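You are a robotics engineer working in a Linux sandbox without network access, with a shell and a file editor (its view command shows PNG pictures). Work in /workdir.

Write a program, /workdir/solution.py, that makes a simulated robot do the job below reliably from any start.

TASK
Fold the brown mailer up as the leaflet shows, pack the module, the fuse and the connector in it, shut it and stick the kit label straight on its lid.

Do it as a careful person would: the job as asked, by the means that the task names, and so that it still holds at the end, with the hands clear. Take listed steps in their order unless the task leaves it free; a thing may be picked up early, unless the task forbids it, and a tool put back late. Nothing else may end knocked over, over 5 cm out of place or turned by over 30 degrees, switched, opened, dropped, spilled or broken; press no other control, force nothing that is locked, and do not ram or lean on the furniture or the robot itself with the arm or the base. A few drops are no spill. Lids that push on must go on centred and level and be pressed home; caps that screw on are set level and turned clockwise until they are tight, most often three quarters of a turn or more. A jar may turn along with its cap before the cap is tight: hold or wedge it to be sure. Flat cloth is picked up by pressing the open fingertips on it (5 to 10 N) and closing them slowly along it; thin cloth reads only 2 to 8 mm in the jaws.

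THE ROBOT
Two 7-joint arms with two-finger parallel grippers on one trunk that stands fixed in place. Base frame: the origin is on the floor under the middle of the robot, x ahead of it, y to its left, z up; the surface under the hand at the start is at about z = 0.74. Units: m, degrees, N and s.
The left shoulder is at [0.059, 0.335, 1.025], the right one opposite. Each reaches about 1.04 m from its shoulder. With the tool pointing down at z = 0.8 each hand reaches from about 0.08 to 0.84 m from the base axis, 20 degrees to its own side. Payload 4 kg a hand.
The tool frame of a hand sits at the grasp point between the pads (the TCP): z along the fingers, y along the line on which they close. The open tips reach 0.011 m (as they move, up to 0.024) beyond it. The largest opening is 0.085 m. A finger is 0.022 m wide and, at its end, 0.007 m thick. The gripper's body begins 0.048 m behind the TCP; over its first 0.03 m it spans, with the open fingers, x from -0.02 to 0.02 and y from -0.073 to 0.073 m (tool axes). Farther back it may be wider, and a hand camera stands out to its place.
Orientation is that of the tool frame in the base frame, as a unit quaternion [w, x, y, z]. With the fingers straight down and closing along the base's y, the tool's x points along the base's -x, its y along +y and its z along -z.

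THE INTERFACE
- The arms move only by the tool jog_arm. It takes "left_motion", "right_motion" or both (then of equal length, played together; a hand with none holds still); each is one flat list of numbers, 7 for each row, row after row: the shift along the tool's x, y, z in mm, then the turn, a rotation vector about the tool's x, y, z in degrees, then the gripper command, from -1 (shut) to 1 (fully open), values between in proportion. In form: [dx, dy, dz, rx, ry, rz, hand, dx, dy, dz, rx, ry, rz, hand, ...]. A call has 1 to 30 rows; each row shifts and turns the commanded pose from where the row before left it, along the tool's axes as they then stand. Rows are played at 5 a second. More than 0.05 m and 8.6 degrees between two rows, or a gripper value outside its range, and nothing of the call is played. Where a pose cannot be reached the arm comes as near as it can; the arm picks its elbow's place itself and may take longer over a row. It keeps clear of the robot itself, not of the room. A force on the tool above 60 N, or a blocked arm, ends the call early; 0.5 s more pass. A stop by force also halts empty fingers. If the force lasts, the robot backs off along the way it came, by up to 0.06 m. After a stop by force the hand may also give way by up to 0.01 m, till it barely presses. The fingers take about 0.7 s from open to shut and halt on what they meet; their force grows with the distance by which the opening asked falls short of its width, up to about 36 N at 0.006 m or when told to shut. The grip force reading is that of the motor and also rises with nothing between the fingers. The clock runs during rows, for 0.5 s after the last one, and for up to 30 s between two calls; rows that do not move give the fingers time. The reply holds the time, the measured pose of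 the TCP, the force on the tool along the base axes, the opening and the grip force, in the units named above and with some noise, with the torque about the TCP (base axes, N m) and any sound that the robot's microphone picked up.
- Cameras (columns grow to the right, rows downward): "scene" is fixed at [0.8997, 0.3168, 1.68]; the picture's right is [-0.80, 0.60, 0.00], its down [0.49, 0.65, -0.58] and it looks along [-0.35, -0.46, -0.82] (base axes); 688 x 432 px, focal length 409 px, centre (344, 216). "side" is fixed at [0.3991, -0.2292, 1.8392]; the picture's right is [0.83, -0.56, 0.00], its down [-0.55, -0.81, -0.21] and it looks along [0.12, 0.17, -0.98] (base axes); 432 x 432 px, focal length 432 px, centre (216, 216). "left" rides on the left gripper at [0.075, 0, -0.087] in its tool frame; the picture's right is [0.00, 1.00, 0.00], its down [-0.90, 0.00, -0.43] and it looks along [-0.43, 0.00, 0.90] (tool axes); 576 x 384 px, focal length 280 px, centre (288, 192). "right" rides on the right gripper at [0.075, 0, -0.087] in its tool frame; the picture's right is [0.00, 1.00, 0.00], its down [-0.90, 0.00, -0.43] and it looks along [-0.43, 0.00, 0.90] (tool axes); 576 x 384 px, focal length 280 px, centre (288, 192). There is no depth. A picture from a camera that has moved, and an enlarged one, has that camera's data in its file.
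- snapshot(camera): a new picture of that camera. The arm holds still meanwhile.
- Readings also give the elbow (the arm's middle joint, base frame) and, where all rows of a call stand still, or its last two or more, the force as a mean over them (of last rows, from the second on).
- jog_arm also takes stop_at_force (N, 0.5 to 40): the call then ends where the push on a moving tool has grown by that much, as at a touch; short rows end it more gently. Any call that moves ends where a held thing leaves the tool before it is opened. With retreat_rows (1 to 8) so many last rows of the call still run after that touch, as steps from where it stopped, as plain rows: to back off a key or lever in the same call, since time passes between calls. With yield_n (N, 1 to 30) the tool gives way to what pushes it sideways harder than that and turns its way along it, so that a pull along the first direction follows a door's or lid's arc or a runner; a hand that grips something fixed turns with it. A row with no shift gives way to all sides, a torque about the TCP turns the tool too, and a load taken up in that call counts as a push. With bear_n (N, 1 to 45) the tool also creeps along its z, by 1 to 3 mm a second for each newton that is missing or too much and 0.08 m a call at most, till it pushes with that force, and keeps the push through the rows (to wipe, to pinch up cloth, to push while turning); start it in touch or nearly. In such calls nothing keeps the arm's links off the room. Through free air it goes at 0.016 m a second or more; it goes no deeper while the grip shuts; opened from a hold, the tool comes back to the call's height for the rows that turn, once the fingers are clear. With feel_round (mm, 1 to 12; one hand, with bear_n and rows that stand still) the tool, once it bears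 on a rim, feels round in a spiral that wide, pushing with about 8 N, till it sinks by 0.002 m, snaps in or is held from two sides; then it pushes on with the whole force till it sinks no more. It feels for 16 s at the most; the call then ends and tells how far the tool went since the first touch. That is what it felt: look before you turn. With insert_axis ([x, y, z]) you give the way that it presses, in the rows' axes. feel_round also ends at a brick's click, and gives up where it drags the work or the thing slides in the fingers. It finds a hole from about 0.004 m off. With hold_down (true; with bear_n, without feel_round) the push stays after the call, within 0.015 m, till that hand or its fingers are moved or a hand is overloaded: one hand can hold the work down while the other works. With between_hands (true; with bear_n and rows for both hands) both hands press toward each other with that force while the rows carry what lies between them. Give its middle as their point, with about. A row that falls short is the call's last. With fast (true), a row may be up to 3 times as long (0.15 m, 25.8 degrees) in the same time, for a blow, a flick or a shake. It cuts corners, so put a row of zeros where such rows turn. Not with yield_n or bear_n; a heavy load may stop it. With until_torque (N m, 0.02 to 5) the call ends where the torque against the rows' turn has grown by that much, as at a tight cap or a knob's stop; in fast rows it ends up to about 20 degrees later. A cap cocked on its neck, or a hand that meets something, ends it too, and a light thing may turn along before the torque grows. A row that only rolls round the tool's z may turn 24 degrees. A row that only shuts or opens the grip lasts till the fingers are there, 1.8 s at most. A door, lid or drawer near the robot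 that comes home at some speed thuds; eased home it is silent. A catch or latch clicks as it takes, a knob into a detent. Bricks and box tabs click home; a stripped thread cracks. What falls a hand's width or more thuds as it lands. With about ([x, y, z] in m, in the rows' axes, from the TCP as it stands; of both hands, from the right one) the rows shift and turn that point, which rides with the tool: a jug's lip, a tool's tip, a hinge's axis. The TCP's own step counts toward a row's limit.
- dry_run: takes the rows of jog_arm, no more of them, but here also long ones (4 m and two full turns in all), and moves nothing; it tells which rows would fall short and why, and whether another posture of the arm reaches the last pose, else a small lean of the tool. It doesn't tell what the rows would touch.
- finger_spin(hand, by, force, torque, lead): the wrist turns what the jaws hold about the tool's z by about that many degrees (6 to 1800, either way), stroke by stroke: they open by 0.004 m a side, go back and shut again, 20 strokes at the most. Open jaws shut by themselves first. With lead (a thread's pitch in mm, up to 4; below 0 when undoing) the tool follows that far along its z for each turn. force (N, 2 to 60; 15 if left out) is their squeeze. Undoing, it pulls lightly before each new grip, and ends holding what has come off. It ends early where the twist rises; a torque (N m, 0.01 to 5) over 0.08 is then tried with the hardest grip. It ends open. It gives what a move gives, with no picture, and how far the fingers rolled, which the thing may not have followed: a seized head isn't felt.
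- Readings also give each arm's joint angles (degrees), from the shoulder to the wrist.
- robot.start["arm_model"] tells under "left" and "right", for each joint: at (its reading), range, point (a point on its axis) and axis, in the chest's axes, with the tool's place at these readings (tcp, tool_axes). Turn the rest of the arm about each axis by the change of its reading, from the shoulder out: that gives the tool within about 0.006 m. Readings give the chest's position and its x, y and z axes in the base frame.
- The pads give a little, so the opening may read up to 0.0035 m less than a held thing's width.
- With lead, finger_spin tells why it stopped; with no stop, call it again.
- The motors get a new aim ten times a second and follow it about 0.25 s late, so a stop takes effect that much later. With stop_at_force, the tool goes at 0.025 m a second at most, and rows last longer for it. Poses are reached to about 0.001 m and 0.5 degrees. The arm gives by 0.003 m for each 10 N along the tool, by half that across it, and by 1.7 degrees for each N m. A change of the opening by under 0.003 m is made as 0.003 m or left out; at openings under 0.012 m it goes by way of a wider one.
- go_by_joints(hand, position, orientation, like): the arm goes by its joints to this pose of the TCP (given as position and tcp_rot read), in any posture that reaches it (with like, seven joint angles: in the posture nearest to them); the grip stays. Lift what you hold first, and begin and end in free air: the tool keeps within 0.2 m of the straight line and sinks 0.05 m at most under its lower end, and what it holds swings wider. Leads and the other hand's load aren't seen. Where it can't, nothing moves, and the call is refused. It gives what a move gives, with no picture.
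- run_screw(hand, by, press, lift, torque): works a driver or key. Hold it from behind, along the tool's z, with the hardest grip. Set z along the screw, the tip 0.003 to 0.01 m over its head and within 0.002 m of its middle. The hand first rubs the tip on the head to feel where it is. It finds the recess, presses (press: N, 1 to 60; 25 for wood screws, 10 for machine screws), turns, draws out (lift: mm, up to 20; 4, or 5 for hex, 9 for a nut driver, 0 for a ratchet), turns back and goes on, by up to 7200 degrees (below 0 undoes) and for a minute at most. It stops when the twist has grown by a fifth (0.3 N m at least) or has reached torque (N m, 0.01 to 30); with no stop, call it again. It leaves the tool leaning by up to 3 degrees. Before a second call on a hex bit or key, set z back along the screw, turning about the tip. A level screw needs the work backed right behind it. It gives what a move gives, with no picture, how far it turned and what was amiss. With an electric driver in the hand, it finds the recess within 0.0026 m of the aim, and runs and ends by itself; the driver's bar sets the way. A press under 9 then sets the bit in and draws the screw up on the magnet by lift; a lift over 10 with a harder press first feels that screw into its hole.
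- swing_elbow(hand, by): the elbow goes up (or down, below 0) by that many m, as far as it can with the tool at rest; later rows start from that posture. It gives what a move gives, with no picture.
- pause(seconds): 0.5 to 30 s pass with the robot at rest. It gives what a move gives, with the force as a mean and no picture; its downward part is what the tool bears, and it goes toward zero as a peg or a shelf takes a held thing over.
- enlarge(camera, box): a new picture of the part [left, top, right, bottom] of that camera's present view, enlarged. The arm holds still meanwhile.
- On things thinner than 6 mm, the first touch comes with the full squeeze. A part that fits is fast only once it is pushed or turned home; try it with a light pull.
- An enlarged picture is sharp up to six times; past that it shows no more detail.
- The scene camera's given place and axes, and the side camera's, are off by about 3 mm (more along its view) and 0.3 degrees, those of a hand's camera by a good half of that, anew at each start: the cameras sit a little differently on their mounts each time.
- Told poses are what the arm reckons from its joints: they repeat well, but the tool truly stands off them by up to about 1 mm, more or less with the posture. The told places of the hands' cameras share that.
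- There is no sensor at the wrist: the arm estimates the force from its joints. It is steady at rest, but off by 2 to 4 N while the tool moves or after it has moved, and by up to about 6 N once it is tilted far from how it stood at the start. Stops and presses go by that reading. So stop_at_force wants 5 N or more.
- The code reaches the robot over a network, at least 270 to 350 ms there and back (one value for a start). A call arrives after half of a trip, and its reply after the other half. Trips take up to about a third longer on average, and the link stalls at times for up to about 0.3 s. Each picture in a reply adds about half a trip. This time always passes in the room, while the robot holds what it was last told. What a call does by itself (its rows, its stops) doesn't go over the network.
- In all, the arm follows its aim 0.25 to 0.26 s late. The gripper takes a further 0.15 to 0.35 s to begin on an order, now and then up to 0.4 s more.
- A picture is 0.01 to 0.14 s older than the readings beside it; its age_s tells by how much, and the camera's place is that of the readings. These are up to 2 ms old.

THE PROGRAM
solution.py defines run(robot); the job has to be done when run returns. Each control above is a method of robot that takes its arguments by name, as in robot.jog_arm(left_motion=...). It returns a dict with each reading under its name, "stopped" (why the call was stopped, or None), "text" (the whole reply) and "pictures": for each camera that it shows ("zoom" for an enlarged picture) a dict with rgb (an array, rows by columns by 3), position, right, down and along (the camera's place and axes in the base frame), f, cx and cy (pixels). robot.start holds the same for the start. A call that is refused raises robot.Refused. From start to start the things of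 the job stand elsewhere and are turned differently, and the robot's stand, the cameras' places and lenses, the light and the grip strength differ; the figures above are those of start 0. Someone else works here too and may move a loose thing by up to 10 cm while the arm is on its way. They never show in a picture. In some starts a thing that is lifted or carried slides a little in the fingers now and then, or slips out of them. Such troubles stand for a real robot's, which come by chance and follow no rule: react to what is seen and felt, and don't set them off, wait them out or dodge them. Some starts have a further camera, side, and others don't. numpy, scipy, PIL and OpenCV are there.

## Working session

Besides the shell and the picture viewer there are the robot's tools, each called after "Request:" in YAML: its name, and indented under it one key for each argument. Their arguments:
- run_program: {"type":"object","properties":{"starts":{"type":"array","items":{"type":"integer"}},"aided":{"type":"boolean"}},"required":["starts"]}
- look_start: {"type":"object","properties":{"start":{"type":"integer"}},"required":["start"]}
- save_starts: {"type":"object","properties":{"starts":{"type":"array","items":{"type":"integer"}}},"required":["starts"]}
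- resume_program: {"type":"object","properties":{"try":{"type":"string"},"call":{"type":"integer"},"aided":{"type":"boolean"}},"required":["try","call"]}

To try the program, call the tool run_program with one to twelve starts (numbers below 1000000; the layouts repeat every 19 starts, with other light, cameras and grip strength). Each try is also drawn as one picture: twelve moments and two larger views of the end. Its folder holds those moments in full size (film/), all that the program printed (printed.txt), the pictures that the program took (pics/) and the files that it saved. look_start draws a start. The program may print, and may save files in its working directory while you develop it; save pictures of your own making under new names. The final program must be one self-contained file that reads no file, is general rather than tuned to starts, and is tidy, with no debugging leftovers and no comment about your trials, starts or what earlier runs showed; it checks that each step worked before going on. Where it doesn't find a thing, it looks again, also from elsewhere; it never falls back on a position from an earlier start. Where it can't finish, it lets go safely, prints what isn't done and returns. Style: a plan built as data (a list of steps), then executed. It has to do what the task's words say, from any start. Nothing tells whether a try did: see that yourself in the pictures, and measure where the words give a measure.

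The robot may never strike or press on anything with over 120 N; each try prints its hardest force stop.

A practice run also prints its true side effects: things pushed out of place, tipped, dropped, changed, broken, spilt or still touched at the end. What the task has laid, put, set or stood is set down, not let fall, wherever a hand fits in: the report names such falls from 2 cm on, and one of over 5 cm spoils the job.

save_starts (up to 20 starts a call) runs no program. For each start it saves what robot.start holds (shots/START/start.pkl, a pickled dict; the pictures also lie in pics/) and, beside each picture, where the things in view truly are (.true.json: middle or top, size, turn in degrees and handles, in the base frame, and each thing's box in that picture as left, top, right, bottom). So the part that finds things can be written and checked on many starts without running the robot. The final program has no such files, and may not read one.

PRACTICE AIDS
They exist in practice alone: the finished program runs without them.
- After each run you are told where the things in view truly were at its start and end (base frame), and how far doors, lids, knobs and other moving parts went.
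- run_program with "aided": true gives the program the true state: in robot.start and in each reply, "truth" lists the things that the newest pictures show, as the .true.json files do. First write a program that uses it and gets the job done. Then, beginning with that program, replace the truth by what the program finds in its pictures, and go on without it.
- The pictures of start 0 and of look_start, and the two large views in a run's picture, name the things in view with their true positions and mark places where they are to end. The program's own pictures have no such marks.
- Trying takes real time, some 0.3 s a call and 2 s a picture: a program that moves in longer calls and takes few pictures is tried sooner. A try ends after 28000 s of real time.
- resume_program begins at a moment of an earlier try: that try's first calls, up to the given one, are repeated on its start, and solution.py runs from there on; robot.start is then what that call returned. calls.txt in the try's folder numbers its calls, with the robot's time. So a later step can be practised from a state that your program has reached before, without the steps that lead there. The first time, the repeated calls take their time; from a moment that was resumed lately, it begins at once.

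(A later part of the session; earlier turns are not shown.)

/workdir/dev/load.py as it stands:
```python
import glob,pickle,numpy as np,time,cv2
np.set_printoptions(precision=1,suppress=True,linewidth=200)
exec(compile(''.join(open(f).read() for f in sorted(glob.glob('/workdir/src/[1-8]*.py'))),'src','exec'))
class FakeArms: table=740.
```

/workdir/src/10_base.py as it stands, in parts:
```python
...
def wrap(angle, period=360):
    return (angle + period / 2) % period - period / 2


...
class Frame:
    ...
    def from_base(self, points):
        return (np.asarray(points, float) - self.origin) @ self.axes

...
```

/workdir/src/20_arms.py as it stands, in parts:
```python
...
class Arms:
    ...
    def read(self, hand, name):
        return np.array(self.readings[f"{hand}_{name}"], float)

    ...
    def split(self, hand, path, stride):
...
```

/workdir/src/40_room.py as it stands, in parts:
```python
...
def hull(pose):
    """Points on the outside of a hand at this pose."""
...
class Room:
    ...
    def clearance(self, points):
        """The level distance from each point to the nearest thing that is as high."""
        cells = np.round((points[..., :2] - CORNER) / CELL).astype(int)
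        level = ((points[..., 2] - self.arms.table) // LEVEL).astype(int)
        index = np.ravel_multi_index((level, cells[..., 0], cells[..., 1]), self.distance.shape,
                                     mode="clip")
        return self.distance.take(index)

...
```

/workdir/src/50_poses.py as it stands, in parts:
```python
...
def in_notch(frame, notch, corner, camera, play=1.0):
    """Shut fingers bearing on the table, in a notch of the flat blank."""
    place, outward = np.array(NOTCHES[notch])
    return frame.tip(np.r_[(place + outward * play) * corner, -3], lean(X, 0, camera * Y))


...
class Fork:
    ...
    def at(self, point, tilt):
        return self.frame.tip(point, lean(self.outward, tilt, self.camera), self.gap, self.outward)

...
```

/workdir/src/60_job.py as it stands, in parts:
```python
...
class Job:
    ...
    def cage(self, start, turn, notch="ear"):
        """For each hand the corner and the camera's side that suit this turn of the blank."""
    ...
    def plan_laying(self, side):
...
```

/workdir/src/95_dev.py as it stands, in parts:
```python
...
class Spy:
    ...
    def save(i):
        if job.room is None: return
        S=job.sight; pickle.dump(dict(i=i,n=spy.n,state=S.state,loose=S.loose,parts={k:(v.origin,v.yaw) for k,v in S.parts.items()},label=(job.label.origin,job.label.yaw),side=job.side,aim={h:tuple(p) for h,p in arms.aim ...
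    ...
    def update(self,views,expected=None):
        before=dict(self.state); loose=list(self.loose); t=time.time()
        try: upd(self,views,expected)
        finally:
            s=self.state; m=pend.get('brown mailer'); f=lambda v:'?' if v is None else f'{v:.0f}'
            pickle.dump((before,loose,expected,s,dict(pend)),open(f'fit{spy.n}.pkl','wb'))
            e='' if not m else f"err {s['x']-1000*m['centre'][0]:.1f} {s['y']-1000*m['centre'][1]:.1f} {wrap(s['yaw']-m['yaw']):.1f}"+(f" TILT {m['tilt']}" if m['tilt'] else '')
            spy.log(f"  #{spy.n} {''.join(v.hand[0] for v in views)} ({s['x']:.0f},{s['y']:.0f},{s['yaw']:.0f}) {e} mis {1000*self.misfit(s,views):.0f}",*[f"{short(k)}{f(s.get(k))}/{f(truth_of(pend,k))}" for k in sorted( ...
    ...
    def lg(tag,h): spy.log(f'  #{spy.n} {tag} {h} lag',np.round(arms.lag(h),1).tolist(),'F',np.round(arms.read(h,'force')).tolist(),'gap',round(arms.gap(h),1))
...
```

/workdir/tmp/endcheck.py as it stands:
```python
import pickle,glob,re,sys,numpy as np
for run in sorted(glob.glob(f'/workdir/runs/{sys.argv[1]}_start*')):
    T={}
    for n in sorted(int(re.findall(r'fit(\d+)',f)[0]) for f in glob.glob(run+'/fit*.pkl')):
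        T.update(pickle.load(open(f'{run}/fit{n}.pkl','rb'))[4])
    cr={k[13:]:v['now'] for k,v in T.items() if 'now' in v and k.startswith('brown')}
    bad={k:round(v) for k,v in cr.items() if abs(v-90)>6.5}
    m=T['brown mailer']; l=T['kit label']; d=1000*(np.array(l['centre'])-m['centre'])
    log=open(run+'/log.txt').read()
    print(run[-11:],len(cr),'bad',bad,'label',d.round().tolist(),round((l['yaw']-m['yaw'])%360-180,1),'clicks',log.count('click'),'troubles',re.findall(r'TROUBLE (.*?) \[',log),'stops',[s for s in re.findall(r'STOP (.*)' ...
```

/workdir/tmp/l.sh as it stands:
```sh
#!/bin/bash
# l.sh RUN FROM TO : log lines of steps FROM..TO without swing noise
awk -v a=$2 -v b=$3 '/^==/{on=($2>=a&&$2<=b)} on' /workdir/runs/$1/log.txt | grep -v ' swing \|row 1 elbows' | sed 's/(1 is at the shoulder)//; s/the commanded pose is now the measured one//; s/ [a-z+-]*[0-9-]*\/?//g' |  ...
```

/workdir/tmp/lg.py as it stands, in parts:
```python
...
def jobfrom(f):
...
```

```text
start 94: the program ran to its end; ended at 1262 s after 470 calls; force stops 0; side effects: none; picture: runs/097_start94/film.png
truly, at the start (base frame, m): brown mailer middle [0.615, 0.012, 0.741], turned 139.0 degrees; module middle [0.575, 0.318, 0.749], turned -41.0 degrees; brown mailer inside top [0.612, 0.009, 0.743], turned 139.0 degrees; fuse middle [0.722, 0.195, 0.75], turned -73.0 degrees; connector middle [0.454, 0.239, 0.751], turned 91.0 degrees; kit label middle [0.728, -0.336, 0.815], turned -80.0 degrees; brown mailer tuck flap middle [0.452, -0.177, 0.741], turned to -0.0 degrees (shut 90.0, open 0.0); brown mailer lid middle [0.504, -0.117, 0.741], turned to -0.0 degrees (shut 90.0, open 0.0); brown mailer right lid wing middle [0.427, -0.051, 0.741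], turned to 0.0 degrees (shut 90.0, open 0.0); brown mailer back wall middle [0.559, -0.053, 0.741], turned to -0.0 degrees (shut 90.0, open 0.0); brown mailer right back ear middle [0.475, 0.021, 0.741], turned to 0.0 degrees (shut 90.0, open 0.0); brown mailer left lid wing middle [0.58, -0.183, 0.741], turned to 0.0 degrees (shut 90.0, open 0.0); brown mailer right inner wall middle [0.475, 0.132, 0.741], turned to 0.0 degrees (shut 90.0, open 0.0); brown mailer right wall top middle [0.499, 0.111, 0.741], turned to 0.0 degrees (shut 90.0, open 0.0); brown mailer right front ear middle [0.585, 0.149, 0.741], turned to -0.0 degrees (shut 90.0, open 0.0); brown mailer left back ear middle [0.645, -0.125, 0.741], turned to 0.0 degrees (shut 90.0, open 0.0)
truly, at the end (base frame, m): brown mailer middle [0.519, 0.006, 0.741], turned 90.0 degrees; module middle [0.518, 0.004, 0.752], turned -1.0 degrees; brown mailer inside top [0.515, 0.006, 0.743], turned 90.0 degrees; fuse middle [0.518, -0.047, 0.753], turned 0.0 degrees; connector middle [0.518, 0.059, 0.754], turned 179.0 degrees; kit label middle [0.519, 0.002, 0.799], turned -90.0 degrees; brown mailer right wall top middle [0.52, 0.094, 0.799], turned to 93.1 degrees (shut 90.0, open 0.0); brown mailer right back ear middle [0.489, 0.094, 0.769], turned to 89.5 degrees (shut 90.0, open 0.0); brown mailer left wall top middle [0.519, -0.082, 0.799], turned to 90.9 degrees (shut 90.0, open 0.0); brown mailer right outer wall middle [0.52, 0.097, 0.771], turned to 89.5 degrees (shut 90.0, open 0.0); brown mailer left back ear middle [0.488, -0.082, 0.769], turned to 89.5 degrees (shut 90.0, open 0.0); brown mailer right inner wall middle [0.52, 0.09, 0.771], turned to 86.1 degrees (shut 90.0, open 0.0); brown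 mailer right lid wing middle [0.519, 0.084, 0.776], turned to 93.3 degrees (shut 90.0, open 0.0); brown mailer left outer wall middle [0.519, -0.085, 0.771], turned to 89.5 degrees (shut 90.0, open 0.0); brown mailer left inner wall middle [0.519, -0.078, 0.771], turned to 88.4 degrees (shut 90.0, open 0.0); brown mailer right front ear middle [0.552, 0.094, 0.77], turned to 89.5 degrees (shut 90.0, open 0.0)
truly, parts that move: brown mailer tuck flap turns from 90 (shut) to 0 (open) degrees: -0 at the start, -0.8 to 102.4 on the way, 88.4 at the end; brown mailer lid turns from 90 (shut) to 0 (open) degrees: -0 at the start, -19.7 to 91.3 on the way, 91.2 at the end; brown mailer right lid wing turns from 90 (shut) to 0 (open) degrees: 0 at the start, -6.2 to 159.5 on the way, 93.3 at the end; brown mailer back wall turns from 90 (shut) to 0 (open) degrees: -0 at the start, -0 to 148.9 on the way, 91.2 at the end; brown mailer right back ear turns from 90 (shut) to 0 (open) degrees: 0 at the start, -36.5 to 154.3 on the way, 89.5 at the end; brown mailer left lid wing turns from 90 (shut) to 0 (open) degrees: 0 at the start, -1.4 to 154.6 on the way, 91.3 at the end; brown mailer right inner wall turns from 90 (shut) to 0 (open) degrees: 0 at the start, 0 to 99.4 on the way, 86.1 at the end; brown mailer right wall top turns from 90 (shut) to 0 (open) degrees: 0 at the start, 0 to 98.7 on the way, 93.1 at the end

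start 77: the program ran to its end; ended at 1349 s after 502 calls; force stops 0; side effects: none; picture: runs/097_start77/film.png
truly, at the start (base frame, m): brown mailer middle [0.355, -0.033, 0.741], turned -64.0 degrees; module middle [0.281, 0.294, 0.749], turned -149.0 degrees; brown mailer inside top [0.359, -0.031, 0.743], turned -64.0 degrees; fuse middle [0.474, 0.431, 0.75], turned 64.0 degrees; connector middle [0.386, 0.253, 0.751], turned -72.0 degrees; kit label middle [0.311, -0.339, 0.815], turned -78.0 degrees; brown mailer right outer wall middle [0.409, -0.14, 0.741], turned to -0.0 degrees (shut 90.0, open 0.0); brown mailer right back ear middle [0.481, -0.096, 0.741], turned to 0.0 degrees (shut 90.0, open 0.0); brown mailer right wall top middle [0.423, -0.169, 0.741], turned to 0.0 degrees (shut 90.0, open 0.0); brown mailer left lid wing middle [0.463, 0.133, 0.741], turned to 0.0 degrees (shut 90.0, open 0.0); brown mailer right inner wall middle [0.438, -0.198, 0.741], turned to 0.0 degrees (shut 90.0, open 0.0); brown mailer right front ear middle [0.33, -0.171, 0.741], turned to -0.0 degrees (shut 90.0, open 0.0); brown mailer back wall middle [0.432, 0.005, 0.741], turned to -0.0 degrees (shut 90.0, open 0.0); brown mailer right lid wing middle [0.553, -0.047, 0.741], turned to 0.0 degrees (shut 90.0, open 0.0); brown mailer tuck flap middle [0.579, 0.078, 0.741], turned to -0.0 degrees (shut 90.0, open 0.0); label feeder middle [0.358, -0.329, 0.777], turned -78.0 degrees
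truly, at the end (base frame, m): brown mailer middle [0.478, 0.024, 0.741], turned 91.0 degrees; module middle [0.478, 0.021, 0.752], turned -179.0 degrees; brown mailer inside top [0.474, 0.024, 0.743], turned 91.0 degrees; fuse middle [0.475, -0.031, 0.753], turned 2.0 degrees; connector middle [0.479, 0.076, 0.754], turned 0.0 degrees; kit label middle [0.478, 0.022, 0.799], turned -89.0 degrees; label feeder middle [0.358, -0.329, 0.777], turned -78.0 degrees; brown mailer right wall top middle [0.476, 0.111, 0.799], turned to 92.3 degrees (shut 90.0, open 0.0); brown mailer right back ear middle [0.445, 0.111, 0.769], turned to 89.5 degrees (shut 90.0, open 0.0); brown mailer right outer wall middle [0.476, 0.115, 0.771], turned to 89.5 degrees (shut 90.0, open 0.0); brown mailer right inner wall middle [0.476, 0.107, 0.771], turned to 87.0 degrees (shut 90.0, open 0.0); brown mailer right lid wing middle [0.476, 0.102, 0.776], turned to 93.0 degrees (shut 90.0, open 0.0); green plug middle [0.306, -0.638, 0.746], turned -90.0 degrees; brown mailer right front ear middle [0.508, 0.112, 0.77], turned to 89.5 degrees (shut 90.0, open 0.0); brown mailer left wall top middle [0.48, -0.064, 0.799], turned to 92.1 degrees (shut 90.0, open 0.0); green lead middle [0.449, -0.66, 0.743]
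truly, parts that move: brown mailer right outer wall turns from 90 (shut) to 0 (open) degrees: -0 at the start, -0 to 90.5 on the way, 89.5 at the end; brown mailer right back ear turns from 90 (shut) to 0 (open) degrees: 0 at the start, -39.1 to 156.2 on the way, 89.5 at the end; brown mailer right wall top turns from 90 (shut) to 0 (open) degrees: 0 at the start, 0 to 98.8 on the way, 92.3 at the end; brown mailer left lid wing turns from 90 (shut) to 0 (open) degrees: 0 at the start, -1.5 to 155.8 on the way, 92.6 at the end; brown mailer right inner wall turns from 90 (shut) to 0 (open) degrees: 0 at the start, 0 to 109.8 on the way, 87 at the end; brown mailer right front ear turns from 90 (shut) to 0 (open) degrees: -0 at the start, -49.8 to 153.1 on the way, 89.5 at the end; brown mailer back wall turns from 90 (shut) to 0 (open) degrees: -0 at the start, -0 to 149.5 on the way, 91.2 at the end; brown mailer right lid wing turns from 90 (shut) to 0 (open) degrees: 0 at the start, -6.2 to 158.7 on the way, 93 at the end
2 trouble: the connector isn't in the fingers

start 78: the program ran to its end; ended at 1351 s after 512 calls; force stops 1, the hardest at 60 N; side effects: none; picture: runs/097_start78/film.png
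truly, at the start (base frame, m): brown mailer middle [0.5, -0.209, 0.741], turned -83.0 degrees; module middle [0.655, 0.1, 0.749], turned -85.0 degrees; brown mailer inside top [0.504, -0.209, 0.743], turned -83.0 degrees; fuse middle [0.736, 0.083, 0.75], turned -93.0 degrees; connector middle [0.541, 0.092, 0.751], turned 179.0 degrees; kit label middle [0.569, -0.433, 0.815], turned -128.0 degrees; brown mailer left inner wall middle [0.479, -0.026, 0.741], turned to 0.0 degrees (shut 90.0, open 0.0); brown mailer left wall top middle [0.483, -0.058, 0.741], turned to 0.0 degrees (shut 90.0, open 0.0); brown mailer right front ear middle [0.43, -0.33, 0.741], turned to -0.0 degrees (shut 90.0, open 0.0); brown mailer left back ear middle [0.571, -0.088, 0.741], turned to 0.0 degrees (shut 90.0, open 0.0); brown mailer left outer wall middle [0.486, -0.09, 0.741], turned to -0.0 degrees (shut 90.0, open 0.0); brown mailer right outer wall middle [0.514, -0.328, 0.741], turned to -0.0 degrees (shut 90.0, open 0.0); brown mailer right wall top middle [0.518, -0.36, 0.741], turned to 0.0 degrees (shut 90.0, open 0.0); brown mailer front wall middle [0.416, -0.219, 0.741], turned to 0.0 degrees (shut 90.0, open 0.0); brown mailer right inner wall middle [0.522, -0.392, 0.741], turned to 0.0 degrees (shut 90.0, open 0.0); brown mailer left lid wing middle [0.658, -0.089, 0.741], turned to 0.0 degrees (shut 90.0, open 0.0)
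truly, at the end (base frame, m): brown mailer middle [0.471, -0.051, 0.741], turned 88.0 degrees; module middle [0.468, -0.052, 0.752], turned -2.0 degrees; brown mailer inside top [0.467, -0.051, 0.743], turned 88.0 degrees; fuse middle [0.465, -0.105, 0.753], turned 0.0 degrees; connector middle [0.469, 0.003, 0.754], turned 174.0 degrees; kit label middle [0.469, -0.051, 0.799], turned -91.0 degrees; brown mailer left wall top middle [0.468, -0.138, 0.799], turned to 92.4 degrees (shut 90.0, open 0.0); label feeder middle [0.607, -0.47, 0.777], turned -129.0 degrees; brown mailer left back ear middle [0.436, -0.137, 0.769], turned to 89.5 degrees (shut 90.0, open 0.0); brown mailer left outer wall middle [0.467, -0.142, 0.771], turned to 89.5 degrees (shut 90.0, open 0.0); brown mailer left lid wing middle [0.467, -0.129, 0.776], turned to 92.3 degrees (shut 90.0, open 0.0); brown mailer left inner wall middle [0.468, -0.135, 0.771], turned to 86.8 degrees (shut 90.0, open 0.0); brown mailer left front ear middle [0.499, -0.139, 0.769], turned to 89.5 degrees (shut 90.0, open 0.0); brown mailer lid middle [0.47, -0.051, 0.797], turned to 91.3 degrees (shut 90.0, open 0.0); brown mailer back wall middle [0.415, -0.049, 0.771], turned to 91.1 degrees (shut 90.0, open 0.0); brown mailer right wall top middle [0.474, 0.037, 0.799], turned to 93.1 degrees (shut 90.0, open 0.0)
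truly, parts that move: brown mailer left inner wall turns from 90 (shut) to 0 (open) degrees: 0 at the start, 0 to 100 on the way, 86.8 at the end; brown mailer left wall top turns from 90 (shut) to 0 (open) degrees: 0 at the start, -0.1 to 97.9 on the way, 92.4 at the end; brown mailer right front ear turns from 90 (shut) to 0 (open) degrees: -0 at the start, -59.4 to 154.4 on the way, 89.5 at the end; brown mailer left back ear turns from 90 (shut) to 0 (open) degrees: 0 at the start, -37.7 to 159.2 on the way, 89.5 at the end; brown mailer left outer wall turns from 90 (shut) to 0 (open) degrees: -0 at the start, -0 to 90.5 on the way, 89.5 at the end; brown mailer right outer wall turns from 90 (shut) to 0 (open) degrees: -0 at the start, -0 to 90.6 on the way, 89.5 at the end; brown mailer right wall top turns from 90 (shut) to 0 (open) degrees: 0 at the start, 0 to 98.7 on the way, 93.1 at the end; brown mailer front wall turns from 90 (shut) to 0 (open) degrees: 0 at the start, 0 to 155.1 on the way, 89.3 at the end
3 trouble: stopped in row 7 (right hand): the force on the tool passed its limit at 60 N (the readings are from after the stop); the commanded pose is now the measured one

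start 61: the program ran to its end; ended at 1350 s after 503 calls; force stops 0; side effects: none; picture: runs/097_start61/film.png
truly, at the start (base frame, m): brown mailer middle [0.448, 0.055, 0.741], turned -71.0 degrees; module middle [0.611, 0.402, 0.749], turned 122.0 degrees; brown mailer inside top [0.452, 0.056, 0.743], turned -71.0 degrees; fuse middle [0.457, 0.342, 0.75], turned 18.0 degrees; connector middle [0.366, 0.367, 0.751], turned -89.0 degrees; kit label middle [0.461, -0.242, 0.815], turned -92.0 degrees; brown mailer right outer wall middle [0.488, -0.058, 0.741], turned to -0.0 degrees (shut 90.0, open 0.0); brown mailer right front ear middle [0.406, -0.079, 0.741], turned to -0.0 degrees (shut 90.0, open 0.0); brown mailer right wall top middle [0.499, -0.089, 0.741], turned to 0.0 degrees (shut 90.0, open 0.0); brown mailer right inner wall middle [0.509, -0.119, 0.741], turned to 0.0 degrees (shut 90.0, open 0.0); label feeder middle [0.509, -0.244, 0.777], turned -92.0 degrees; brown mailer right back ear middle [0.565, -0.023, 0.741], turned to 0.0 degrees (shut 90.0, open 0.0); brown mailer front wall middle [0.368, 0.027, 0.741], turned to 0.0 degrees (shut 90.0, open 0.0); brown mailer back wall middle [0.529, 0.083, 0.741], turned to -0.0 degrees (shut 90.0, open 0.0); brown mailer left inner wall middle [0.387, 0.229, 0.741], turned to 0.0 degrees (shut 90.0, open 0.0); brown mailer right lid wing middle [0.642, 0.016, 0.741], turned to 0.0 degrees (shut 90.0, open 0.0)
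truly, at the end (base frame, m): brown mailer middle [0.383, 0.113, 0.741], turned 92.0 degrees; module middle [0.381, 0.11, 0.752], turned -179.0 degrees; brown mailer inside top [0.379, 0.113, 0.743], turned 92.0 degrees; fuse middle [0.381, 0.059, 0.753], turned 3.0 degrees; kit label middle [0.379, 0.111, 0.799], turned -88.0 degrees; brown mailer right wall top middle [0.381, 0.201, 0.799], turned to 93.6 degrees (shut 90.0, open 0.0); brown mailer right outer wall middle [0.381, 0.204, 0.771], turned to 89.5 degrees (shut 90.0, open 0.0); brown mailer right lid wing middle [0.381, 0.192, 0.776], turned to 91.4 degrees (shut 90.0, open 0.0); label feeder middle [0.509, -0.244, 0.777], turned -92.0 degrees; brown mailer right front ear middle [0.413, 0.202, 0.769], turned to 89.5 degrees (shut 90.0, open 0.0); brown mailer right inner wall middle [0.381, 0.197, 0.771], turned to 85.7 degrees (shut 90.0, open 0.0); brown mailer right back ear middle [0.35, 0.2, 0.769], turned to 89.5 degrees (shut 90.0, open 0.0); brown mailer lid middle [0.383, 0.113, 0.797], turned to 91.3 degrees (shut 90.0, open 0.0); brown mailer front wall middle [0.44, 0.115, 0.77], turned to 89.3 degrees (shut 90.0, open 0.0); brown mailer tuck flap middle [0.437, 0.115, 0.769], turned to 88.3 degrees (shut 90.0, open 0.0); brown mailer back wall middle [0.327, 0.112, 0.771], turned to 91.1 degrees (shut 90.0, open 0.0)
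truly, parts that move: brown mailer right outer wall turns from 90 (shut) to 0 (open) degrees: -0 at the start, -0 to 90.5 on the way, 89.5 at the end; brown mailer right front ear turns from 90 (shut) to 0 (open) degrees: -0 at the start, -62.8 to 153.9 on the way, 89.5 at the end; brown mailer right wall top turns from 90 (shut) to 0 (open) degrees: 0 at the start, 0 to 98.8 on the way, 93.6 at the end; brown mailer right inner wall turns from 90 (shut) to 0 (open) degrees: 0 at the start, 0 to 99.5 on the way, 85.7 at the end; brown mailer right back ear turns from 90 (shut) to 0 (open) degrees: 0 at the start, -40.2 to 152.3 on the way, 89.5 at the end; brown mailer front wall turns from 90 (shut) to 0 (open) degrees: 0 at the start, 0 to 156.1 on the way, 89.3 at the end; brown mailer back wall turns from 90 (shut) to 0 (open) degrees: -0 at the start, -0 to 149.8 on the way, 91.1 at the end; brown mailer left inner wall turns from 90 (shut) to 0 (open) degrees: 0 at the start, 0 to 109.5 on the way, 86.9 at the end

start 64: the program ran to its end; ended at 1355 s after 522 calls; force stops 0; side effects: none; picture: runs/097_start64/film.png
truly, at the start (base frame, m): brown mailer middle [0.47, 0.029, 0.741], turned 61.0 degrees; module middle [0.402, 0.503, 0.749], turned 127.0 degrees; brown mailer inside top [0.466, 0.031, 0.743], turned 61.0 degrees; fuse middle [0.306, 0.344, 0.75], turned 171.0 degrees; connector middle [0.614, 0.29, 0.751], turned -180.0 degrees; kit label middle [0.525, -0.259, 0.815], turned -78.0 degrees; brown mailer left outer wall middle [0.411, -0.076, 0.741], turned to -0.0 degrees (shut 90.0, open 0.0); brown mailer left front ear middle [0.488, -0.11, 0.741], turned to -0.0 degrees (shut 90.0, open 0.0); brown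 mailer left wall top middle [0.395, -0.104, 0.741], turned to 0.0 degrees (shut 90.0, open 0.0); brown mailer left inner wall middle [0.379, -0.131, 0.741], turned to 0.0 degrees (shut 90.0, open 0.0); brown mailer front wall middle [0.544, -0.013, 0.741], turned to 0.0 degrees (shut 90.0, open 0.0); brown mailer left back ear middle [0.341, -0.028, 0.741], turned to 0.0 degrees (shut 90.0, open 0.0); brown mailer back wall middle [0.395, 0.071, 0.741], turned to -0.0 degrees (shut 90.0, open 0.0); label feeder middle [0.572, -0.25, 0.777], turned -78.0 degrees; brown mailer right inner wall middle [0.56, 0.19, 0.741], turned to 0.0 degrees (shut 90.0, open 0.0); brown mailer right lid wing middle [0.37, 0.2, 0.741], turned to 0.0 degrees (shut 90.0, open 0.0)
truly, at the end (base frame, m): brown mailer middle [0.408, 0.077, 0.741], turned 94.0 degrees; module middle [0.408, 0.076, 0.752], turned -176.0 degrees; brown mailer inside top [0.404, 0.077, 0.743], turned 94.0 degrees; fuse middle [0.41, 0.023, 0.753], turned -176.0 degrees; connector middle [0.401, 0.13, 0.754], turned -179.0 degrees; kit label middle [0.405, 0.073, 0.799], turned -86.0 degrees; brown mailer right wall top middle [0.403, 0.165, 0.799], turned to 93.3 degrees (shut 90.0, open 0.0); brown mailer right outer wall middle [0.403, 0.168, 0.771], turned to 89.5 degrees (shut 90.0, open 0.0); brown mailer right lid wing middle [0.403, 0.156, 0.776], turned to 91.7 degrees (shut 90.0, open 0.0); brown mailer right back ear middle [0.372, 0.163, 0.769], turned to 89.5 degrees (shut 90.0, open 0.0); brown mailer right inner wall middle [0.403, 0.161, 0.771], turned to 86.0 degrees (shut 90.0, open 0.0); brown mailer right front ear middle [0.435, 0.167, 0.769], turned to 89.5 degrees (shut 90.0, open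 0.0); label feeder middle [0.572, -0.25, 0.777], turned -78.0 degrees; green plug middle [0.306, -0.588, 0.746], turned -90.0 degrees; green lead middle [0.449, -0.61, 0.743]; brown mailer lid middle [0.408, 0.077, 0.797], turned to 91.3 degrees (shut 90.0, open 0.0)
truly, parts that move: brown mailer left outer wall turns from 90 (shut) to 0 (open) degrees: -0 at the start, -0 to 90.5 on the way, 89.5 at the end; brown mailer left front ear turns from 90 (shut) to 0 (open) degrees: -0 at the start, -56.3 to 155.2 on the way, 89.5 at the end; brown mailer left wall top turns from 90 (shut) to 0 (open) degrees: 0 at the start, 0 to 98 on the way, 91.5 at the end; brown mailer left inner wall turns from 90 (shut) to 0 (open) degrees: 0 at the start, 0 to 100 on the way, 87.8 at the end; brown mailer front wall turns from 90 (shut) to 0 (open) degrees: 0 at the start, 0 to 154.2 on the way, 89.3 at the end; brown mailer left back ear turns from 90 (shut) to 0 (open) degrees: 0 at the start, -35 to 157.1 on the way, 89.5 at the end; brown mailer back wall turns from 90 (shut) to 0 (open) degrees: -0 at the start, -0 to 148.5 on the way, 91.2 at the end; brown mailer right inner wall turns from 90 (shut) to 0 (open) degrees: 0 at the start, 0 to 99.4 on the way, 86 at the end
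13 trouble: the module isn't in the fingers
15 trouble: the connector isn't in the fingers
15 trouble: the connector isn't in the fingers

start 67: the program ran to its end; ended at 1495 s after 549 calls; force stops 0; side effects: none; picture: runs/097_start67/film.png
truly, at the start (base frame, m): brown mailer middle [0.593, -0.166, 0.741], turned 120.0 degrees; module middle [0.619, 0.119, 0.749], turned 65.0 degrees; brown mailer inside top [0.59, -0.168, 0.743], turned 120.0 degrees; fuse middle [0.727, 0.053, 0.75], turned -110.0 degrees; connector middle [0.491, 0.142, 0.751], turned -94.0 degrees; kit label middle [0.512, -0.43, 0.815], turned -110.0 degrees; brown mailer back wall middle [0.519, -0.209, 0.741], turned to -0.0 degrees (shut 90.0, open 0.0); brown mailer lid middle [0.447, -0.251, 0.741], turned to -0.0 degrees (shut 90.0, open 0.0); brown mailer left lid wing middle [0.497, -0.339, 0.741], turned to 0.0 degrees (shut 90.0, open 0.0); brown mailer left back ear middle [0.577, -0.305, 0.741], turned to 0.0 degrees (shut 90.0, open 0.0); brown mailer right lid wing middle [0.395, -0.165, 0.741], turned to 0.0 degrees (shut 90.0, open 0.0); brown mailer tuck flap middle [0.378, -0.292, 0.741], turned to -0.0 degrees (shut 90.0, open 0.0); brown mailer right back ear middle [0.464, -0.111, 0.741], turned to 0.0 degrees (shut 90.0, open 0.0); brown mailer left outer wall middle [0.654, -0.269, 0.741], turned to -0.0 degrees (shut 90.0, open 0.0); brown mailer right outer wall middle [0.533, -0.062, 0.741], turned to -0.0 degrees (shut 90.0, open 0.0); label feeder middle [0.557, -0.446, 0.777], turned -110.0 degrees
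truly, at the end (base frame, m): brown mailer middle [0.454, -0.047, 0.741], turned 90.0 degrees; module middle [0.45, -0.05, 0.752], turned 0.0 degrees; brown mailer inside top [0.45, -0.047, 0.743], turned 90.0 degrees; connector middle [0.456, 0.005, 0.754], turned 0.0 degrees; kit label middle [0.452, -0.049, 0.799], turned -90.0 degrees; label feeder middle [0.557, -0.446, 0.777], turned -110.0 degrees; brown mailer left wall top middle [0.453, -0.135, 0.799], turned to 92.3 degrees (shut 90.0, open 0.0); brown mailer left back ear middle [0.422, -0.135, 0.769], turned to 89.5 degrees (shut 90.0, open 0.0); brown mailer left outer wall middle [0.453, -0.138, 0.771], turned to 89.5 degrees (shut 90.0, open 0.0); brown mailer left inner wall middle [0.453, -0.131, 0.771], turned to 87.0 degrees (shut 90.0, open 0.0); brown mailer left lid wing middle [0.453, -0.126, 0.776], turned to 92.8 degrees (shut 90.0, open 0.0); brown mailer left front ear middle [0.485, -0.135, 0.769], turned to 89.5 degrees (shut 90.0, open 0.0); brown mailer lid middle [0.453, -0.047, 0.797], turned to 91.3 degrees (shut 90.0, open 0.0); brown mailer right wall top middle [0.454, 0.04, 0.799], turned to 92.5 degrees (shut 90.0, open 0.0); brown mailer back wall middle [0.398, -0.047, 0.771], turned to 91.1 degrees (shut 90.0, open 0.0); brown mailer right back ear middle [0.423, 0.04, 0.769], turned to 89.5 degrees (shut 90.0, open 0.0)
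truly, parts that move: brown mailer back wall turns from 90 (shut) to 0 (open) degrees: -0 at the start, -0 to 148.6 on the way, 91.1 at the end; brown mailer lid turns from 90 (shut) to 0 (open) degrees: -0 at the start, -19.8 to 91.5 on the way, 91.3 at the end; brown mailer left lid wing turns from 90 (shut) to 0 (open) degrees: 0 at the start, -1.5 to 155.8 on the way, 92.8 at the end; brown mailer left back ear turns from 90 (shut) to 0 (open) degrees: 0 at the start, -35.4 to 158 on the way, 89.5 at the end; brown mailer right lid wing turns from 90 (shut) to 0 (open) degrees: 0 at the start, -5.6 to 157.4 on the way, 93.6 at the end; brown mailer tuck flap turns from 90 (shut) to 0 (open) degrees: -0 at the start, -0.1 to 102.2 on the way, 88.3 at the end; brown mailer right back ear turns from 90 (shut) to 0 (open) degrees: 0 at the start, -35.4 to 155.6 on the way, 89.5 at the end; brown mailer left outer wall turns from 90 (shut) to 0 (open) degrees: -0 at the start, -0 to 90.5 on the way, 89.5 at the end
2 trouble: the fuse isn't in the fingers
2 trouble: the fuse isn't in the fingers
2 trouble: the left hand can't reach its pose

start 68: the program ran to its end; ended at 1303 s after 483 calls; force stops 0; side effects: none; picture: runs/097_start68/film.png
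truly, at the start (base frame, m): brown mailer middle [0.647, -0.023, 0.741], turned 68.0 degrees; module middle [0.704, 0.373, 0.749], turned -46.0 degrees; brown mailer inside top [0.643, -0.021, 0.743], turned 68.0 degrees; fuse middle [0.455, 0.185, 0.75], turned -14.0 degrees; connector middle [0.565, 0.335, 0.751], turned 176.0 degrees; kit label middle [0.421, -0.347, 0.815], turned -105.0 degrees; brown mailer right lid wing middle [0.526, 0.134, 0.741], turned to 0.0 degrees (shut 90.0, open 0.0); brown mailer right back ear middle [0.611, 0.113, 0.741], turned to 0.0 degrees (shut 90.0, open 0.0); brown mailer left lid wing middle [0.452, -0.053, 0.741], turned to 0.0 degrees (shut 90.0, open 0.0); brown mailer left back ear middle [0.527, -0.096, 0.741], turned to 0.0 degrees (shut 90.0, open 0.0); brown mailer right inner wall middle [0.715, 0.148, 0.741], turned to 0.0 degrees (shut 90.0, open 0.0); brown mailer right wall top middle [0.704, 0.119, 0.741], turned to 0.0 degrees (shut 90.0, open 0.0); brown mailer lid middle [0.49, 0.04, 0.741], turned to -0.0 degrees (shut 90.0, open 0.0); brown mailer right outer wall middle [0.692, 0.089, 0.741], turned to -0.0 degrees (shut 90.0, open 0.0); brown mailer back wall middle [0.568, 0.009, 0.741], turned to -0.0 degrees (shut 90.0, open 0.0); brown mailer left wall top middle [0.591, -0.164, 0.741], turned to 0.0 degrees (shut 90.0, open 0.0)
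truly, at the end (base frame, m): brown mailer middle [0.526, 0.054, 0.741], turned 88.0 degrees; brown mailer inside top [0.522, 0.054, 0.743], turned 88.0 degrees; fuse middle [0.52, 0.0, 0.753], turned -2.0 degrees; kit label middle [0.524, 0.052, 0.799], turned -91.0 degrees; label feeder middle [0.467, -0.359, 0.777], turned -105.0 degrees; brown mailer right wall top middle [0.528, 0.142, 0.799], turned to 90.5 degrees (shut 90.0, open 0.0); brown mailer right back ear middle [0.497, 0.142, 0.769], turned to 89.5 degrees (shut 90.0, open 0.0); brown mailer right outer wall middle [0.528, 0.145, 0.771], turned to 89.5 degrees (shut 90.0, open 0.0); brown mailer right inner wall middle [0.528, 0.138, 0.771], turned to 88.8 degrees (shut 90.0, open 0.0); brown mailer right lid wing middle [0.528, 0.132, 0.776], turned to 93.7 degrees (shut 90.0, open 0.0); brown mailer back wall middle [0.47, 0.055, 0.771], turned to 91.2 degrees (shut 90.0, open 0.0); brown mailer lid middle [0.525, 0.054, 0.797], turned to 91.2 degrees (shut 90.0, open 0.0); green plug middle [0.456, -0.688, 0.746], turned -90.0 degrees; brown mailer left wall top middle [0.523, -0.034, 0.8], turned to 88.5 degrees (shut 90.0, open 0.0); brown mailer left back ear middle [0.492, -0.033, 0.769], turned to 89.5 degrees (shut 90.0, open 0.0)
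truly, parts that move: brown mailer right lid wing turns from 90 (shut) to 0 (open) degrees: 0 at the start, -6.9 to 157.5 on the way, 93.7 at the end; brown mailer right back ear turns from 90 (shut) to 0 (open) degrees: 0 at the start, -40.1 to 154.3 on the way, 89.5 at the end; brown mailer left lid wing turns from 90 (shut) to 0 (open) degrees: 0 at the start, -1.5 to 156.8 on the way, 93.3 at the end; brown mailer left back ear turns from 90 (shut) to 0 (open) degrees: 0 at the start, -40.1 to 158.5 on the way, 89.5 at the end; brown mailer right inner wall turns from 90 (shut) to 0 (open) degrees: 0 at the start, 0 to 109.5 on the way, 88.8 at the end; brown mailer right wall top turns from 90 (shut) to 0 (open) degrees: 0 at the start, 0 to 99.1 on the way, 90.5 at the end; brown mailer lid turns from 90 (shut) to 0 (open) degrees: -0 at the start, -20.6 to 91.3 on the way, 91.2 at the end; brown mailer right outer wall turns from 90 (shut) to 0 (open) degrees: -0 at the start, -0 to 90.5 on the way, 89.5 at the end
```

```bash
cd /workdir; python3 tmp/endcheck.py 097 | cut -c1-330; grep grasp runs/097_start*/log.txt; tmp/l.sh 097_start78 0 4; tmp/l.sh 097_start67 0 3
```

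```text
097_start61 16 bad {} label [-4.0, -2.0, 58.0] 0.0 clicks 4 troubles [] stops [] short 0 trunk 0 end
097_start63 16 bad {} label [-1.0, -4.0, 58.0] 0.0 clicks 4 troubles [] stops [] short 0 trunk 0 end
097_start64 16 bad {} label [-3.0, -4.0, 58.0] 0.0 clicks 4 troubles ["the module isn't in the fingers", "the connector isn't in the fingers", "the connector isn't in the fingers"] stops [] short 0 trunk 0 end
097_start65 16 bad {} label [-1.0, -1.0, 58.0] 0.0 clicks 4 troubles ["the connector isn't in the fingers", "the module isn't in the fingers", "the module isn't in the fingers"] stops [] short 0 trunk 0 end
097_start67 16 bad {} label [-2.0, -2.0, 58.0] 0.0 clicks 4 troubles ["the fuse isn't in the fingers", "the fuse isn't in the fingers", "the left hand can't reach its pose"] stops [] short 11 trunk 0 end
097_start68 16 bad {} label [-2.0, -2.0, 58.0] 1.0 clicks 4 troubles [] stops [] short 0 trunk 0 end
097_start73 16 bad {} label [-4.0, 4.0, 58.0] -1.0 clicks 4 troubles [] stops [] short 0 trunk 0 end
097_start77 16 bad {} label [0.0, -2.0, 58.0] 0.0 clicks 4 troubles ["the connector isn't in the fingers"] stops [] short 0 trunk 0 end
097_start78 16 bad {} label [-2.0, 0.0, 58.0] 1.0 clicks 4 troubles ['stopped in row 7 (right hand): the force on the tool passed its limit at 60 N (the readings are from after the stop); the commanded pose is now the measured one'] stops ['stopped in row 7 (right hand): the force on the tool passed its limit at 60 N (the readin
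097_start94 16 bad {} label [0.0, -4.0, 58.0] 0.0 clicks 4 troubles [] stops [] short 0 trunk 0 end
runs/097_start61/log.txt:  #480 grasp ('right', 0, 75)
runs/097_start63/log.txt:  #459 grasp ('right', 0, 65)
runs/097_start64/log.txt:  #499 grasp ('right', 0, 75)
runs/097_start65/log.txt:  #514 grasp ('right', 0, 65)
runs/097_start67/log.txt:  #526 grasp ('right', 0, 75)
runs/097_start68/log.txt:  #460 grasp ('right', 0, 75)
runs/097_start73/log.txt:  #466 grasp ('left', 0, 70)
runs/097_start77/log.txt:  #478 grasp ('right', 0, 75)
runs/097_start78/log.txt:  #489 grasp ('right', 0, 75)
runs/097_start94/log.txt:  #447 grasp ('right', -15, 65)
== 0 find the mailer, the parts and the label #0 t=0 [29, 32, 138] [19, -50, 138]
  #18 lrlrllrr (500,-208,276) err -0.0 0.6 -0.5 mis 0
  parts {'fuse': [735.0, 83.0], 'module': [654.0, 98.0], 'connector': [544.0, 94.0]} edge 350.0
== 1 bring the blank within reach #21 t=55 [9, 34, 144] [28, -42, 137]
== 2 make room to work #21 t=55 [9, 34, 144] [28, -42, 137]
  #29 picked module ('left', 0) [654.0, 100.0] 42.2
  #40 picked fuse ('left', 0) [735.0, 82.0] 22.1
  #51 picked connector ('left', 0) [541.0, 91.0] 27.9
== 3 lay the blank sideways #55 t=132 [31, 33, 136] [9, -34, 145]
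  #58 lr (500,-210,277) err -0.1 -0.6 -0.4 mis 0
  #61 lr (500,-209,277) err 0.1 -0.4 -0.5 mis 0
  #62 STOP stopped in row 7 (right hand): the force on the tool passed its limit at 60 N (the readings are from after the
  #62 TROUBLE stopped in row 7 (right hand): the force on the tool passed its limit at 60 N (the readings are from after the stop);  ['lay_sideways', 'slide', 'move']
  #69 lr (500,-209,277) err -0.0 -0.4 -0.4 mis 0
  #72 lr (500,-209,276) err 0.0 -0.4 -0.5 mis 0
  #81 lr (558,31,178) err -1.0 -0.3 -0.1 mis 0
== 4 raise the back wall #81 t=207 [27, 33, 139] [26, -22, 138]
  #84 l (558,31,178) err -1.2 0.2 -0.1 mis 0
  #90 r (558,30,178) err -0.9 -1.5 -0.2 mis 0
  #103 r (559,28,178) err -0.0 -2.1 -0.5 mis 0 B61/57
  #116 lr (560,31,178) err -0.2 -0.4 -0.1 mis 0 B86/87
== 0 find the mailer, the parts and the label #0 t=0 [29, 34, 138] [26, -42, 139]
  #17 lrlrllrr (593,-167,120) err -0.2 -0.8 0.4 mis 0
  parts {'connector': [488.0, 142.0], 'module': [616.0, 117.0], 'fuse': [725.0, 51.0]} edge 350.0
== 1 bring the blank within reach #20 t=55 [9, 34, 145] [23, -47, 138]
== 2 make room to work #20 t=55 [9, 34, 145] [23, -47, 138]
  #28 picked module ('left', 0) [618.0, 118.0] 42.0
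  #39 TROUBLE the fuse isn't in the fingers ['clear_way', 'put_aside', 'pk', 'pick', 'check_held']
  #54 STOP stopped in row 5 (left hand): the held thing left the tool; 
  #55 TROUBLE the fuse isn't in the fingers ['clear_way', 'put_aside', 'pk', 'pick', 'check_held']
  #64 left hand o row 4 (row 4: joint 4 at its end ; short by 0.009 m and 2.0 degrees) elbows [0.4318, 0.145, 1.0911] [0.085, -0.3547, 1.4441] at [0.7108, -0.0115, 0.8192] [0.3803, -0.38, 1.0302]
  #66 left hand o row 4 (row 4: joint 4 at its end ; short by 0.012 m and 1.0 degrees) elbows [0.4339, 0.1419, 1.07] [0.085, -0.3547, 1.4441] at [0.711, -0.0121, 0.7819] [0.3803, -0.38, 1.0301]
  #68 left hand o row 1 (row 1: joint 4 at its end ; short by 0.007 m and 1.0 degrees) elbows [0.4339, 0.1422, 1.0671] [0.085, -0.3547, 1.4441] at [0.7116, -0.0123, 0.776] [0.3803, -0.38, 1.0301]
  #70 left hand o row 1 (row 1: joint 4 at its end ; short by 0.005 m and 1.0 degrees) elbows [0.434, 0.1429, 1.069] [0.085, -0.3547, 1.4441] at [0.7119, -0.0124, 0.776] [0.3802, -0.38, 1.0301]
  #72 left hand o row 1 (row 1: joint 4 at its end ; short by 0.005 m and 1.0 degrees) elbows [0.4337, 0.142, 1.0669] [0.085, -0.3547, 1.4441] at [0.7118, -0.0123, 0.776] [0.3803, -0.38, 1.0301]
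  #74 left hand o row 1 (row 1: joint 4 at its end ; short by 0.005 m and 1.0 degrees) elbows [0.434, 0.1421, 1.0659] [0.085, -0.3547, 1.4441] at [0.7118, -0.0124, 0.776] [0.3801, -0.38, 1.0302]
  #76 left hand o row 1 (row 1: joint 4 at its end ; short by 0.005 m and 1.0 degrees) elbows [0.434, 0.142, 1.065] [0.085, -0.3547, 1.4441] at [0.7119, -0.0125, 0.776] [0.38, -0.3799, 1.0302]
  #76 TROUBLE the left hand can't reach its pose ['clear_way', 'put_aside', 'pk', 'pick', 'go', 'move']
  #87 left hand o row 4 (row 4: joint 4 at its end ; short by 0.007 m and 1.0 degrees) elbows [0.4301, 0.14, 1.089] [0.085, -0.3547, 1.4441] at [0.7107, -0.0118, 0.8156] [0.3803, -0.38, 1.0301]
  #89 left hand o row 3 (row 3: joint 4 at its end ; short by 0.006 m and 0.0 degrees) elbows [0.4321, 0.1379, 1.067] [0.085, -0.3547, 1.4441] at [0.7115, -0.0107, 0.7803] [0.3803, -0.38, 1.0301]
  #90 left hand o row 1 (row 1: joint 4 at its end ; short by 0.008 m and 1.0 degrees) elbows [0.432, 0.1389, 1.0699] [0.085, -0.3547, 1.4441] at [0.7111, -0.011, 0.7875] [0.3803, -0.38, 1.0301]
  #91 left hand o row 1 (row 1: joint 4 at its end ; short by 0.01 m and 1.0 degrees) elbows [0.4308, 0.1391, 1.075] [0.085, -0.3547, 1.4441] at [0.7104, -0.011, 0.7958] [0.3803, -0.38, 1.0301]
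  #91 picked fuse ('left', 0) [714.0, -13.0] 22.0
  #103 picked connector ('left', 0) [490.0, 147.0] 27.9
== 3 lay the blank sideways #107 t=271 [30, 36, 137] [8, -35, 144]
  #110 lr (593,-167,120) err 0.5 -0.9 0.2 mis 0
  #113 lr (593,-167,120) err 0.3 -0.5 0.5 mis 0
  #121 lr (545,21,182) err -0.1 -0.7 0.2 mis 0
```

```bash
cd /workdir && grep -h "picked.*right" runs/*/log.txt | head; grep -l "picked.*right" runs/*/log.txt | head; sed -n 58,75p runs/097_start78/calls.txt | tr '\n' ';'; ls runs/097_start78/pics/*.png | sed -n 14,26p | xargs -n1 basename | tr '\n' ' '; grep -n "#6[0-9] \|#7[0-9] " runs/097_start78/log.txt | cut -c1-260; cat tmp/sheet.py
```

```text
58 136.6 s snapshot;59 143.9 s jog_arm;60 144.2 s snapshot;61 144.7 s snapshot;62 147.4 s jog_arm;63 150.6 s jog_arm;64 155.3 s jog_arm;65 158.7 s jog_arm;66 162.2 s jog_arm;67 166.0 s jog_arm;68 166.3 s snapshot;69 166.7 s snapshot;70 172.6 s jog_arm;71 172.9 s snapshot;72 173.4 s snapshot;73 175.9 s jog_arm;74 182.8 s jog_arm;75 189.6 s jog_arm;036_left.png 050_left.png 064_left.png 075_left.png 077_right.png 080_left.png 081_right.png 090_left.png 091_right.png 093_left.png 094_right.png 105_left.png 106_right.png 13:  #61 lr (500,-209,277) err 0.1 -0.4 -0.5 mis 0
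14:  #62 STOP stopped in row 7 (right hand): the force on the tool passed its limit at 60 N (the readings are from after the
15:  #62 TROUBLE stopped in row 7 (right hand): the force on the tool passed its limit at 60 N (the readings are from after the stop); the commanded pose is now the measured one ['lay_sideways', 'slide', 'move']
16:  #69 lr (500,-209,277) err -0.0 -0.4 -0.4 mis 0
17:  #72 lr (500,-209,276) err 0.0 -0.4 -0.5 mis 0
import sys,json,numpy as np
from PIL import Image
# sheet.py RUN CAM x,y,z half  first last : crops round a base point
run,cam,pt,half=sys.argv[1],sys.argv[2],np.array(eval(sys.argv[3]))/1000,int(sys.argv[4])
import glob
fs=sorted(glob.glob(f'/workdir/runs/{run}/pics/*_{cam}.png'))
if len(sys.argv)>5: fs=fs[int(sys.argv[5]):int(sys.argv[6])]
ims=[]
for f in fs:
    j=json.load(open(f[:-4]+'.json')); d=pt-j['position']; z=d@j['along']
    u,v=j['cx']+j['f']*(d@j['right'])/z,j['cy']+j['f']*(d@j['down'])/z
    m=Image.open(f); ims.append((m.crop((u-half,v-half,u+half,v+half)) if half else m).resize((400,400) if half else (450,300),Image.LANCZOS))
w,h=ims[0].size; n=min(4,len(ims)); W=Image.new('RGB',(w*n,h*((len(ims)+n-1)//n)))
for i,m in enumerate(ims): W.paste(m,(w*(i%n),h*(i//n)))
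W.save('/workdir/tmp/a.png'); print([f[-13:] for f in fs])
```

```bash
cd /workdir && python3 -c "
from PIL import Image
fs=['081_right','094_right','080_left','093_left']
W=Image.new('RGB',(1152,768))
for i,f in enumerate(fs): W.paste(Image.open(f'runs/097_start78/pics/{f}.png'),(576*(i%2),384*(i//2)))
W.save('tmp/a.png')"; cat runs/097_start78/pics/081_right.json runs/097_start78/pics/094_right.json; cat > tmp/g1.py <<'E'
exec(open('/workdir/tmp/lg.py').read().split("if __name__")[0])
job=jobfrom('runs/097_start78/state3.pkl'); print(job.side,job.label.origin,job.label.yaw)
for st in ((500,-210,277),(500,-209,276.4),(500,-209,277.5)):
    job.sight.state.update(x=st[0],y=st[1],yaw=st[2])
    cost,frames,taken=job.plan_laying(job.side); holds=job.cage(frames[0], wrap(frames[-1].yaw - frames[0].yaw)); print(round(cost),holds,frames[-1].origin)
    for h,hold in holds.items():
        p=in_notch(frames[0],*hold,6); H=hull(p); print(h,p.at.round(),p.axes[:,0].round(2),job.room.clearance(H).reshape(-1,4).min(1), 'in label frame',job.label.from_base(p.at).round())
E
python3 tmp/g1.py
```

```text
{"position": [0.6652, -0.3426, 1.0551], "right": [0.1124, -0.9937, 0.0026], "down": [-0.8945, -0.1, 0.4359], "along": [-0.4328, -0.0513, -0.9], "f": 280.5, "cx": 288.0, "cy": 192.0, "age_s": 0.029}{"position": [0.6666, -0.3433, 1.0567], "right": [0.1079, -0.9941, 0.0057], "down": [-0.8973, -0.095, 0.4311], "along": [-0.428, -0.0516, -0.9023], "f": 280.5, "cx": 288.0, "cy": 192.0, "age_s": 0.041}1 [ 570. -430.  815.] 234.0
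9 {'left': ('ear', array([-1, -1]), 1), 'right': ('ear', array([1, 1]), 1)} [560.  40. 740.]
left [408. -69. 761.] [1.  0.1 0. ] [235.  304.5 400.  335.  375.  430.  999. ] in label frame [-197. -344.  -54.]
right [ 592. -351.  761.] [1.  0.1 0. ] [  5.  -18.  235.  160.7 205.1 265.8 999. ] in label frame [-77. -28. -54.]
9 {'left': ('ear', array([-1, -1]), 1), 'right': ('ear', array([1, 1]), 1)} [560.  41. 740.]
left [409. -67. 761.] [1.  0.1 0. ] [235.  308.9 400.  335.  375.  430.  999. ] in label frame [-199. -344.  -54.]
right [ 591. -351.  761.] [1.  0.1 0. ] [  5.  -20.6 235.  161.2 205.1 265.8 999. ] in label frame [-76. -29. -54.]
9 {'left': ('ear', array([-1, -1]), 1), 'right': ('ear', array([1, 1]), 1)} [560.  41. 740.]
left [406. -69. 761.] [1.  0.1 0. ] [235.  304.5 400.  335.  375.  435.  999. ] in label frame [-196. -345.  -54.]
right [ 594. -349.  761.] [1.  0.1 0. ] [  5.  -14.1 234.2 160.7 205.1 265.8 999. ] in label frame [-79. -28. -54.]
```

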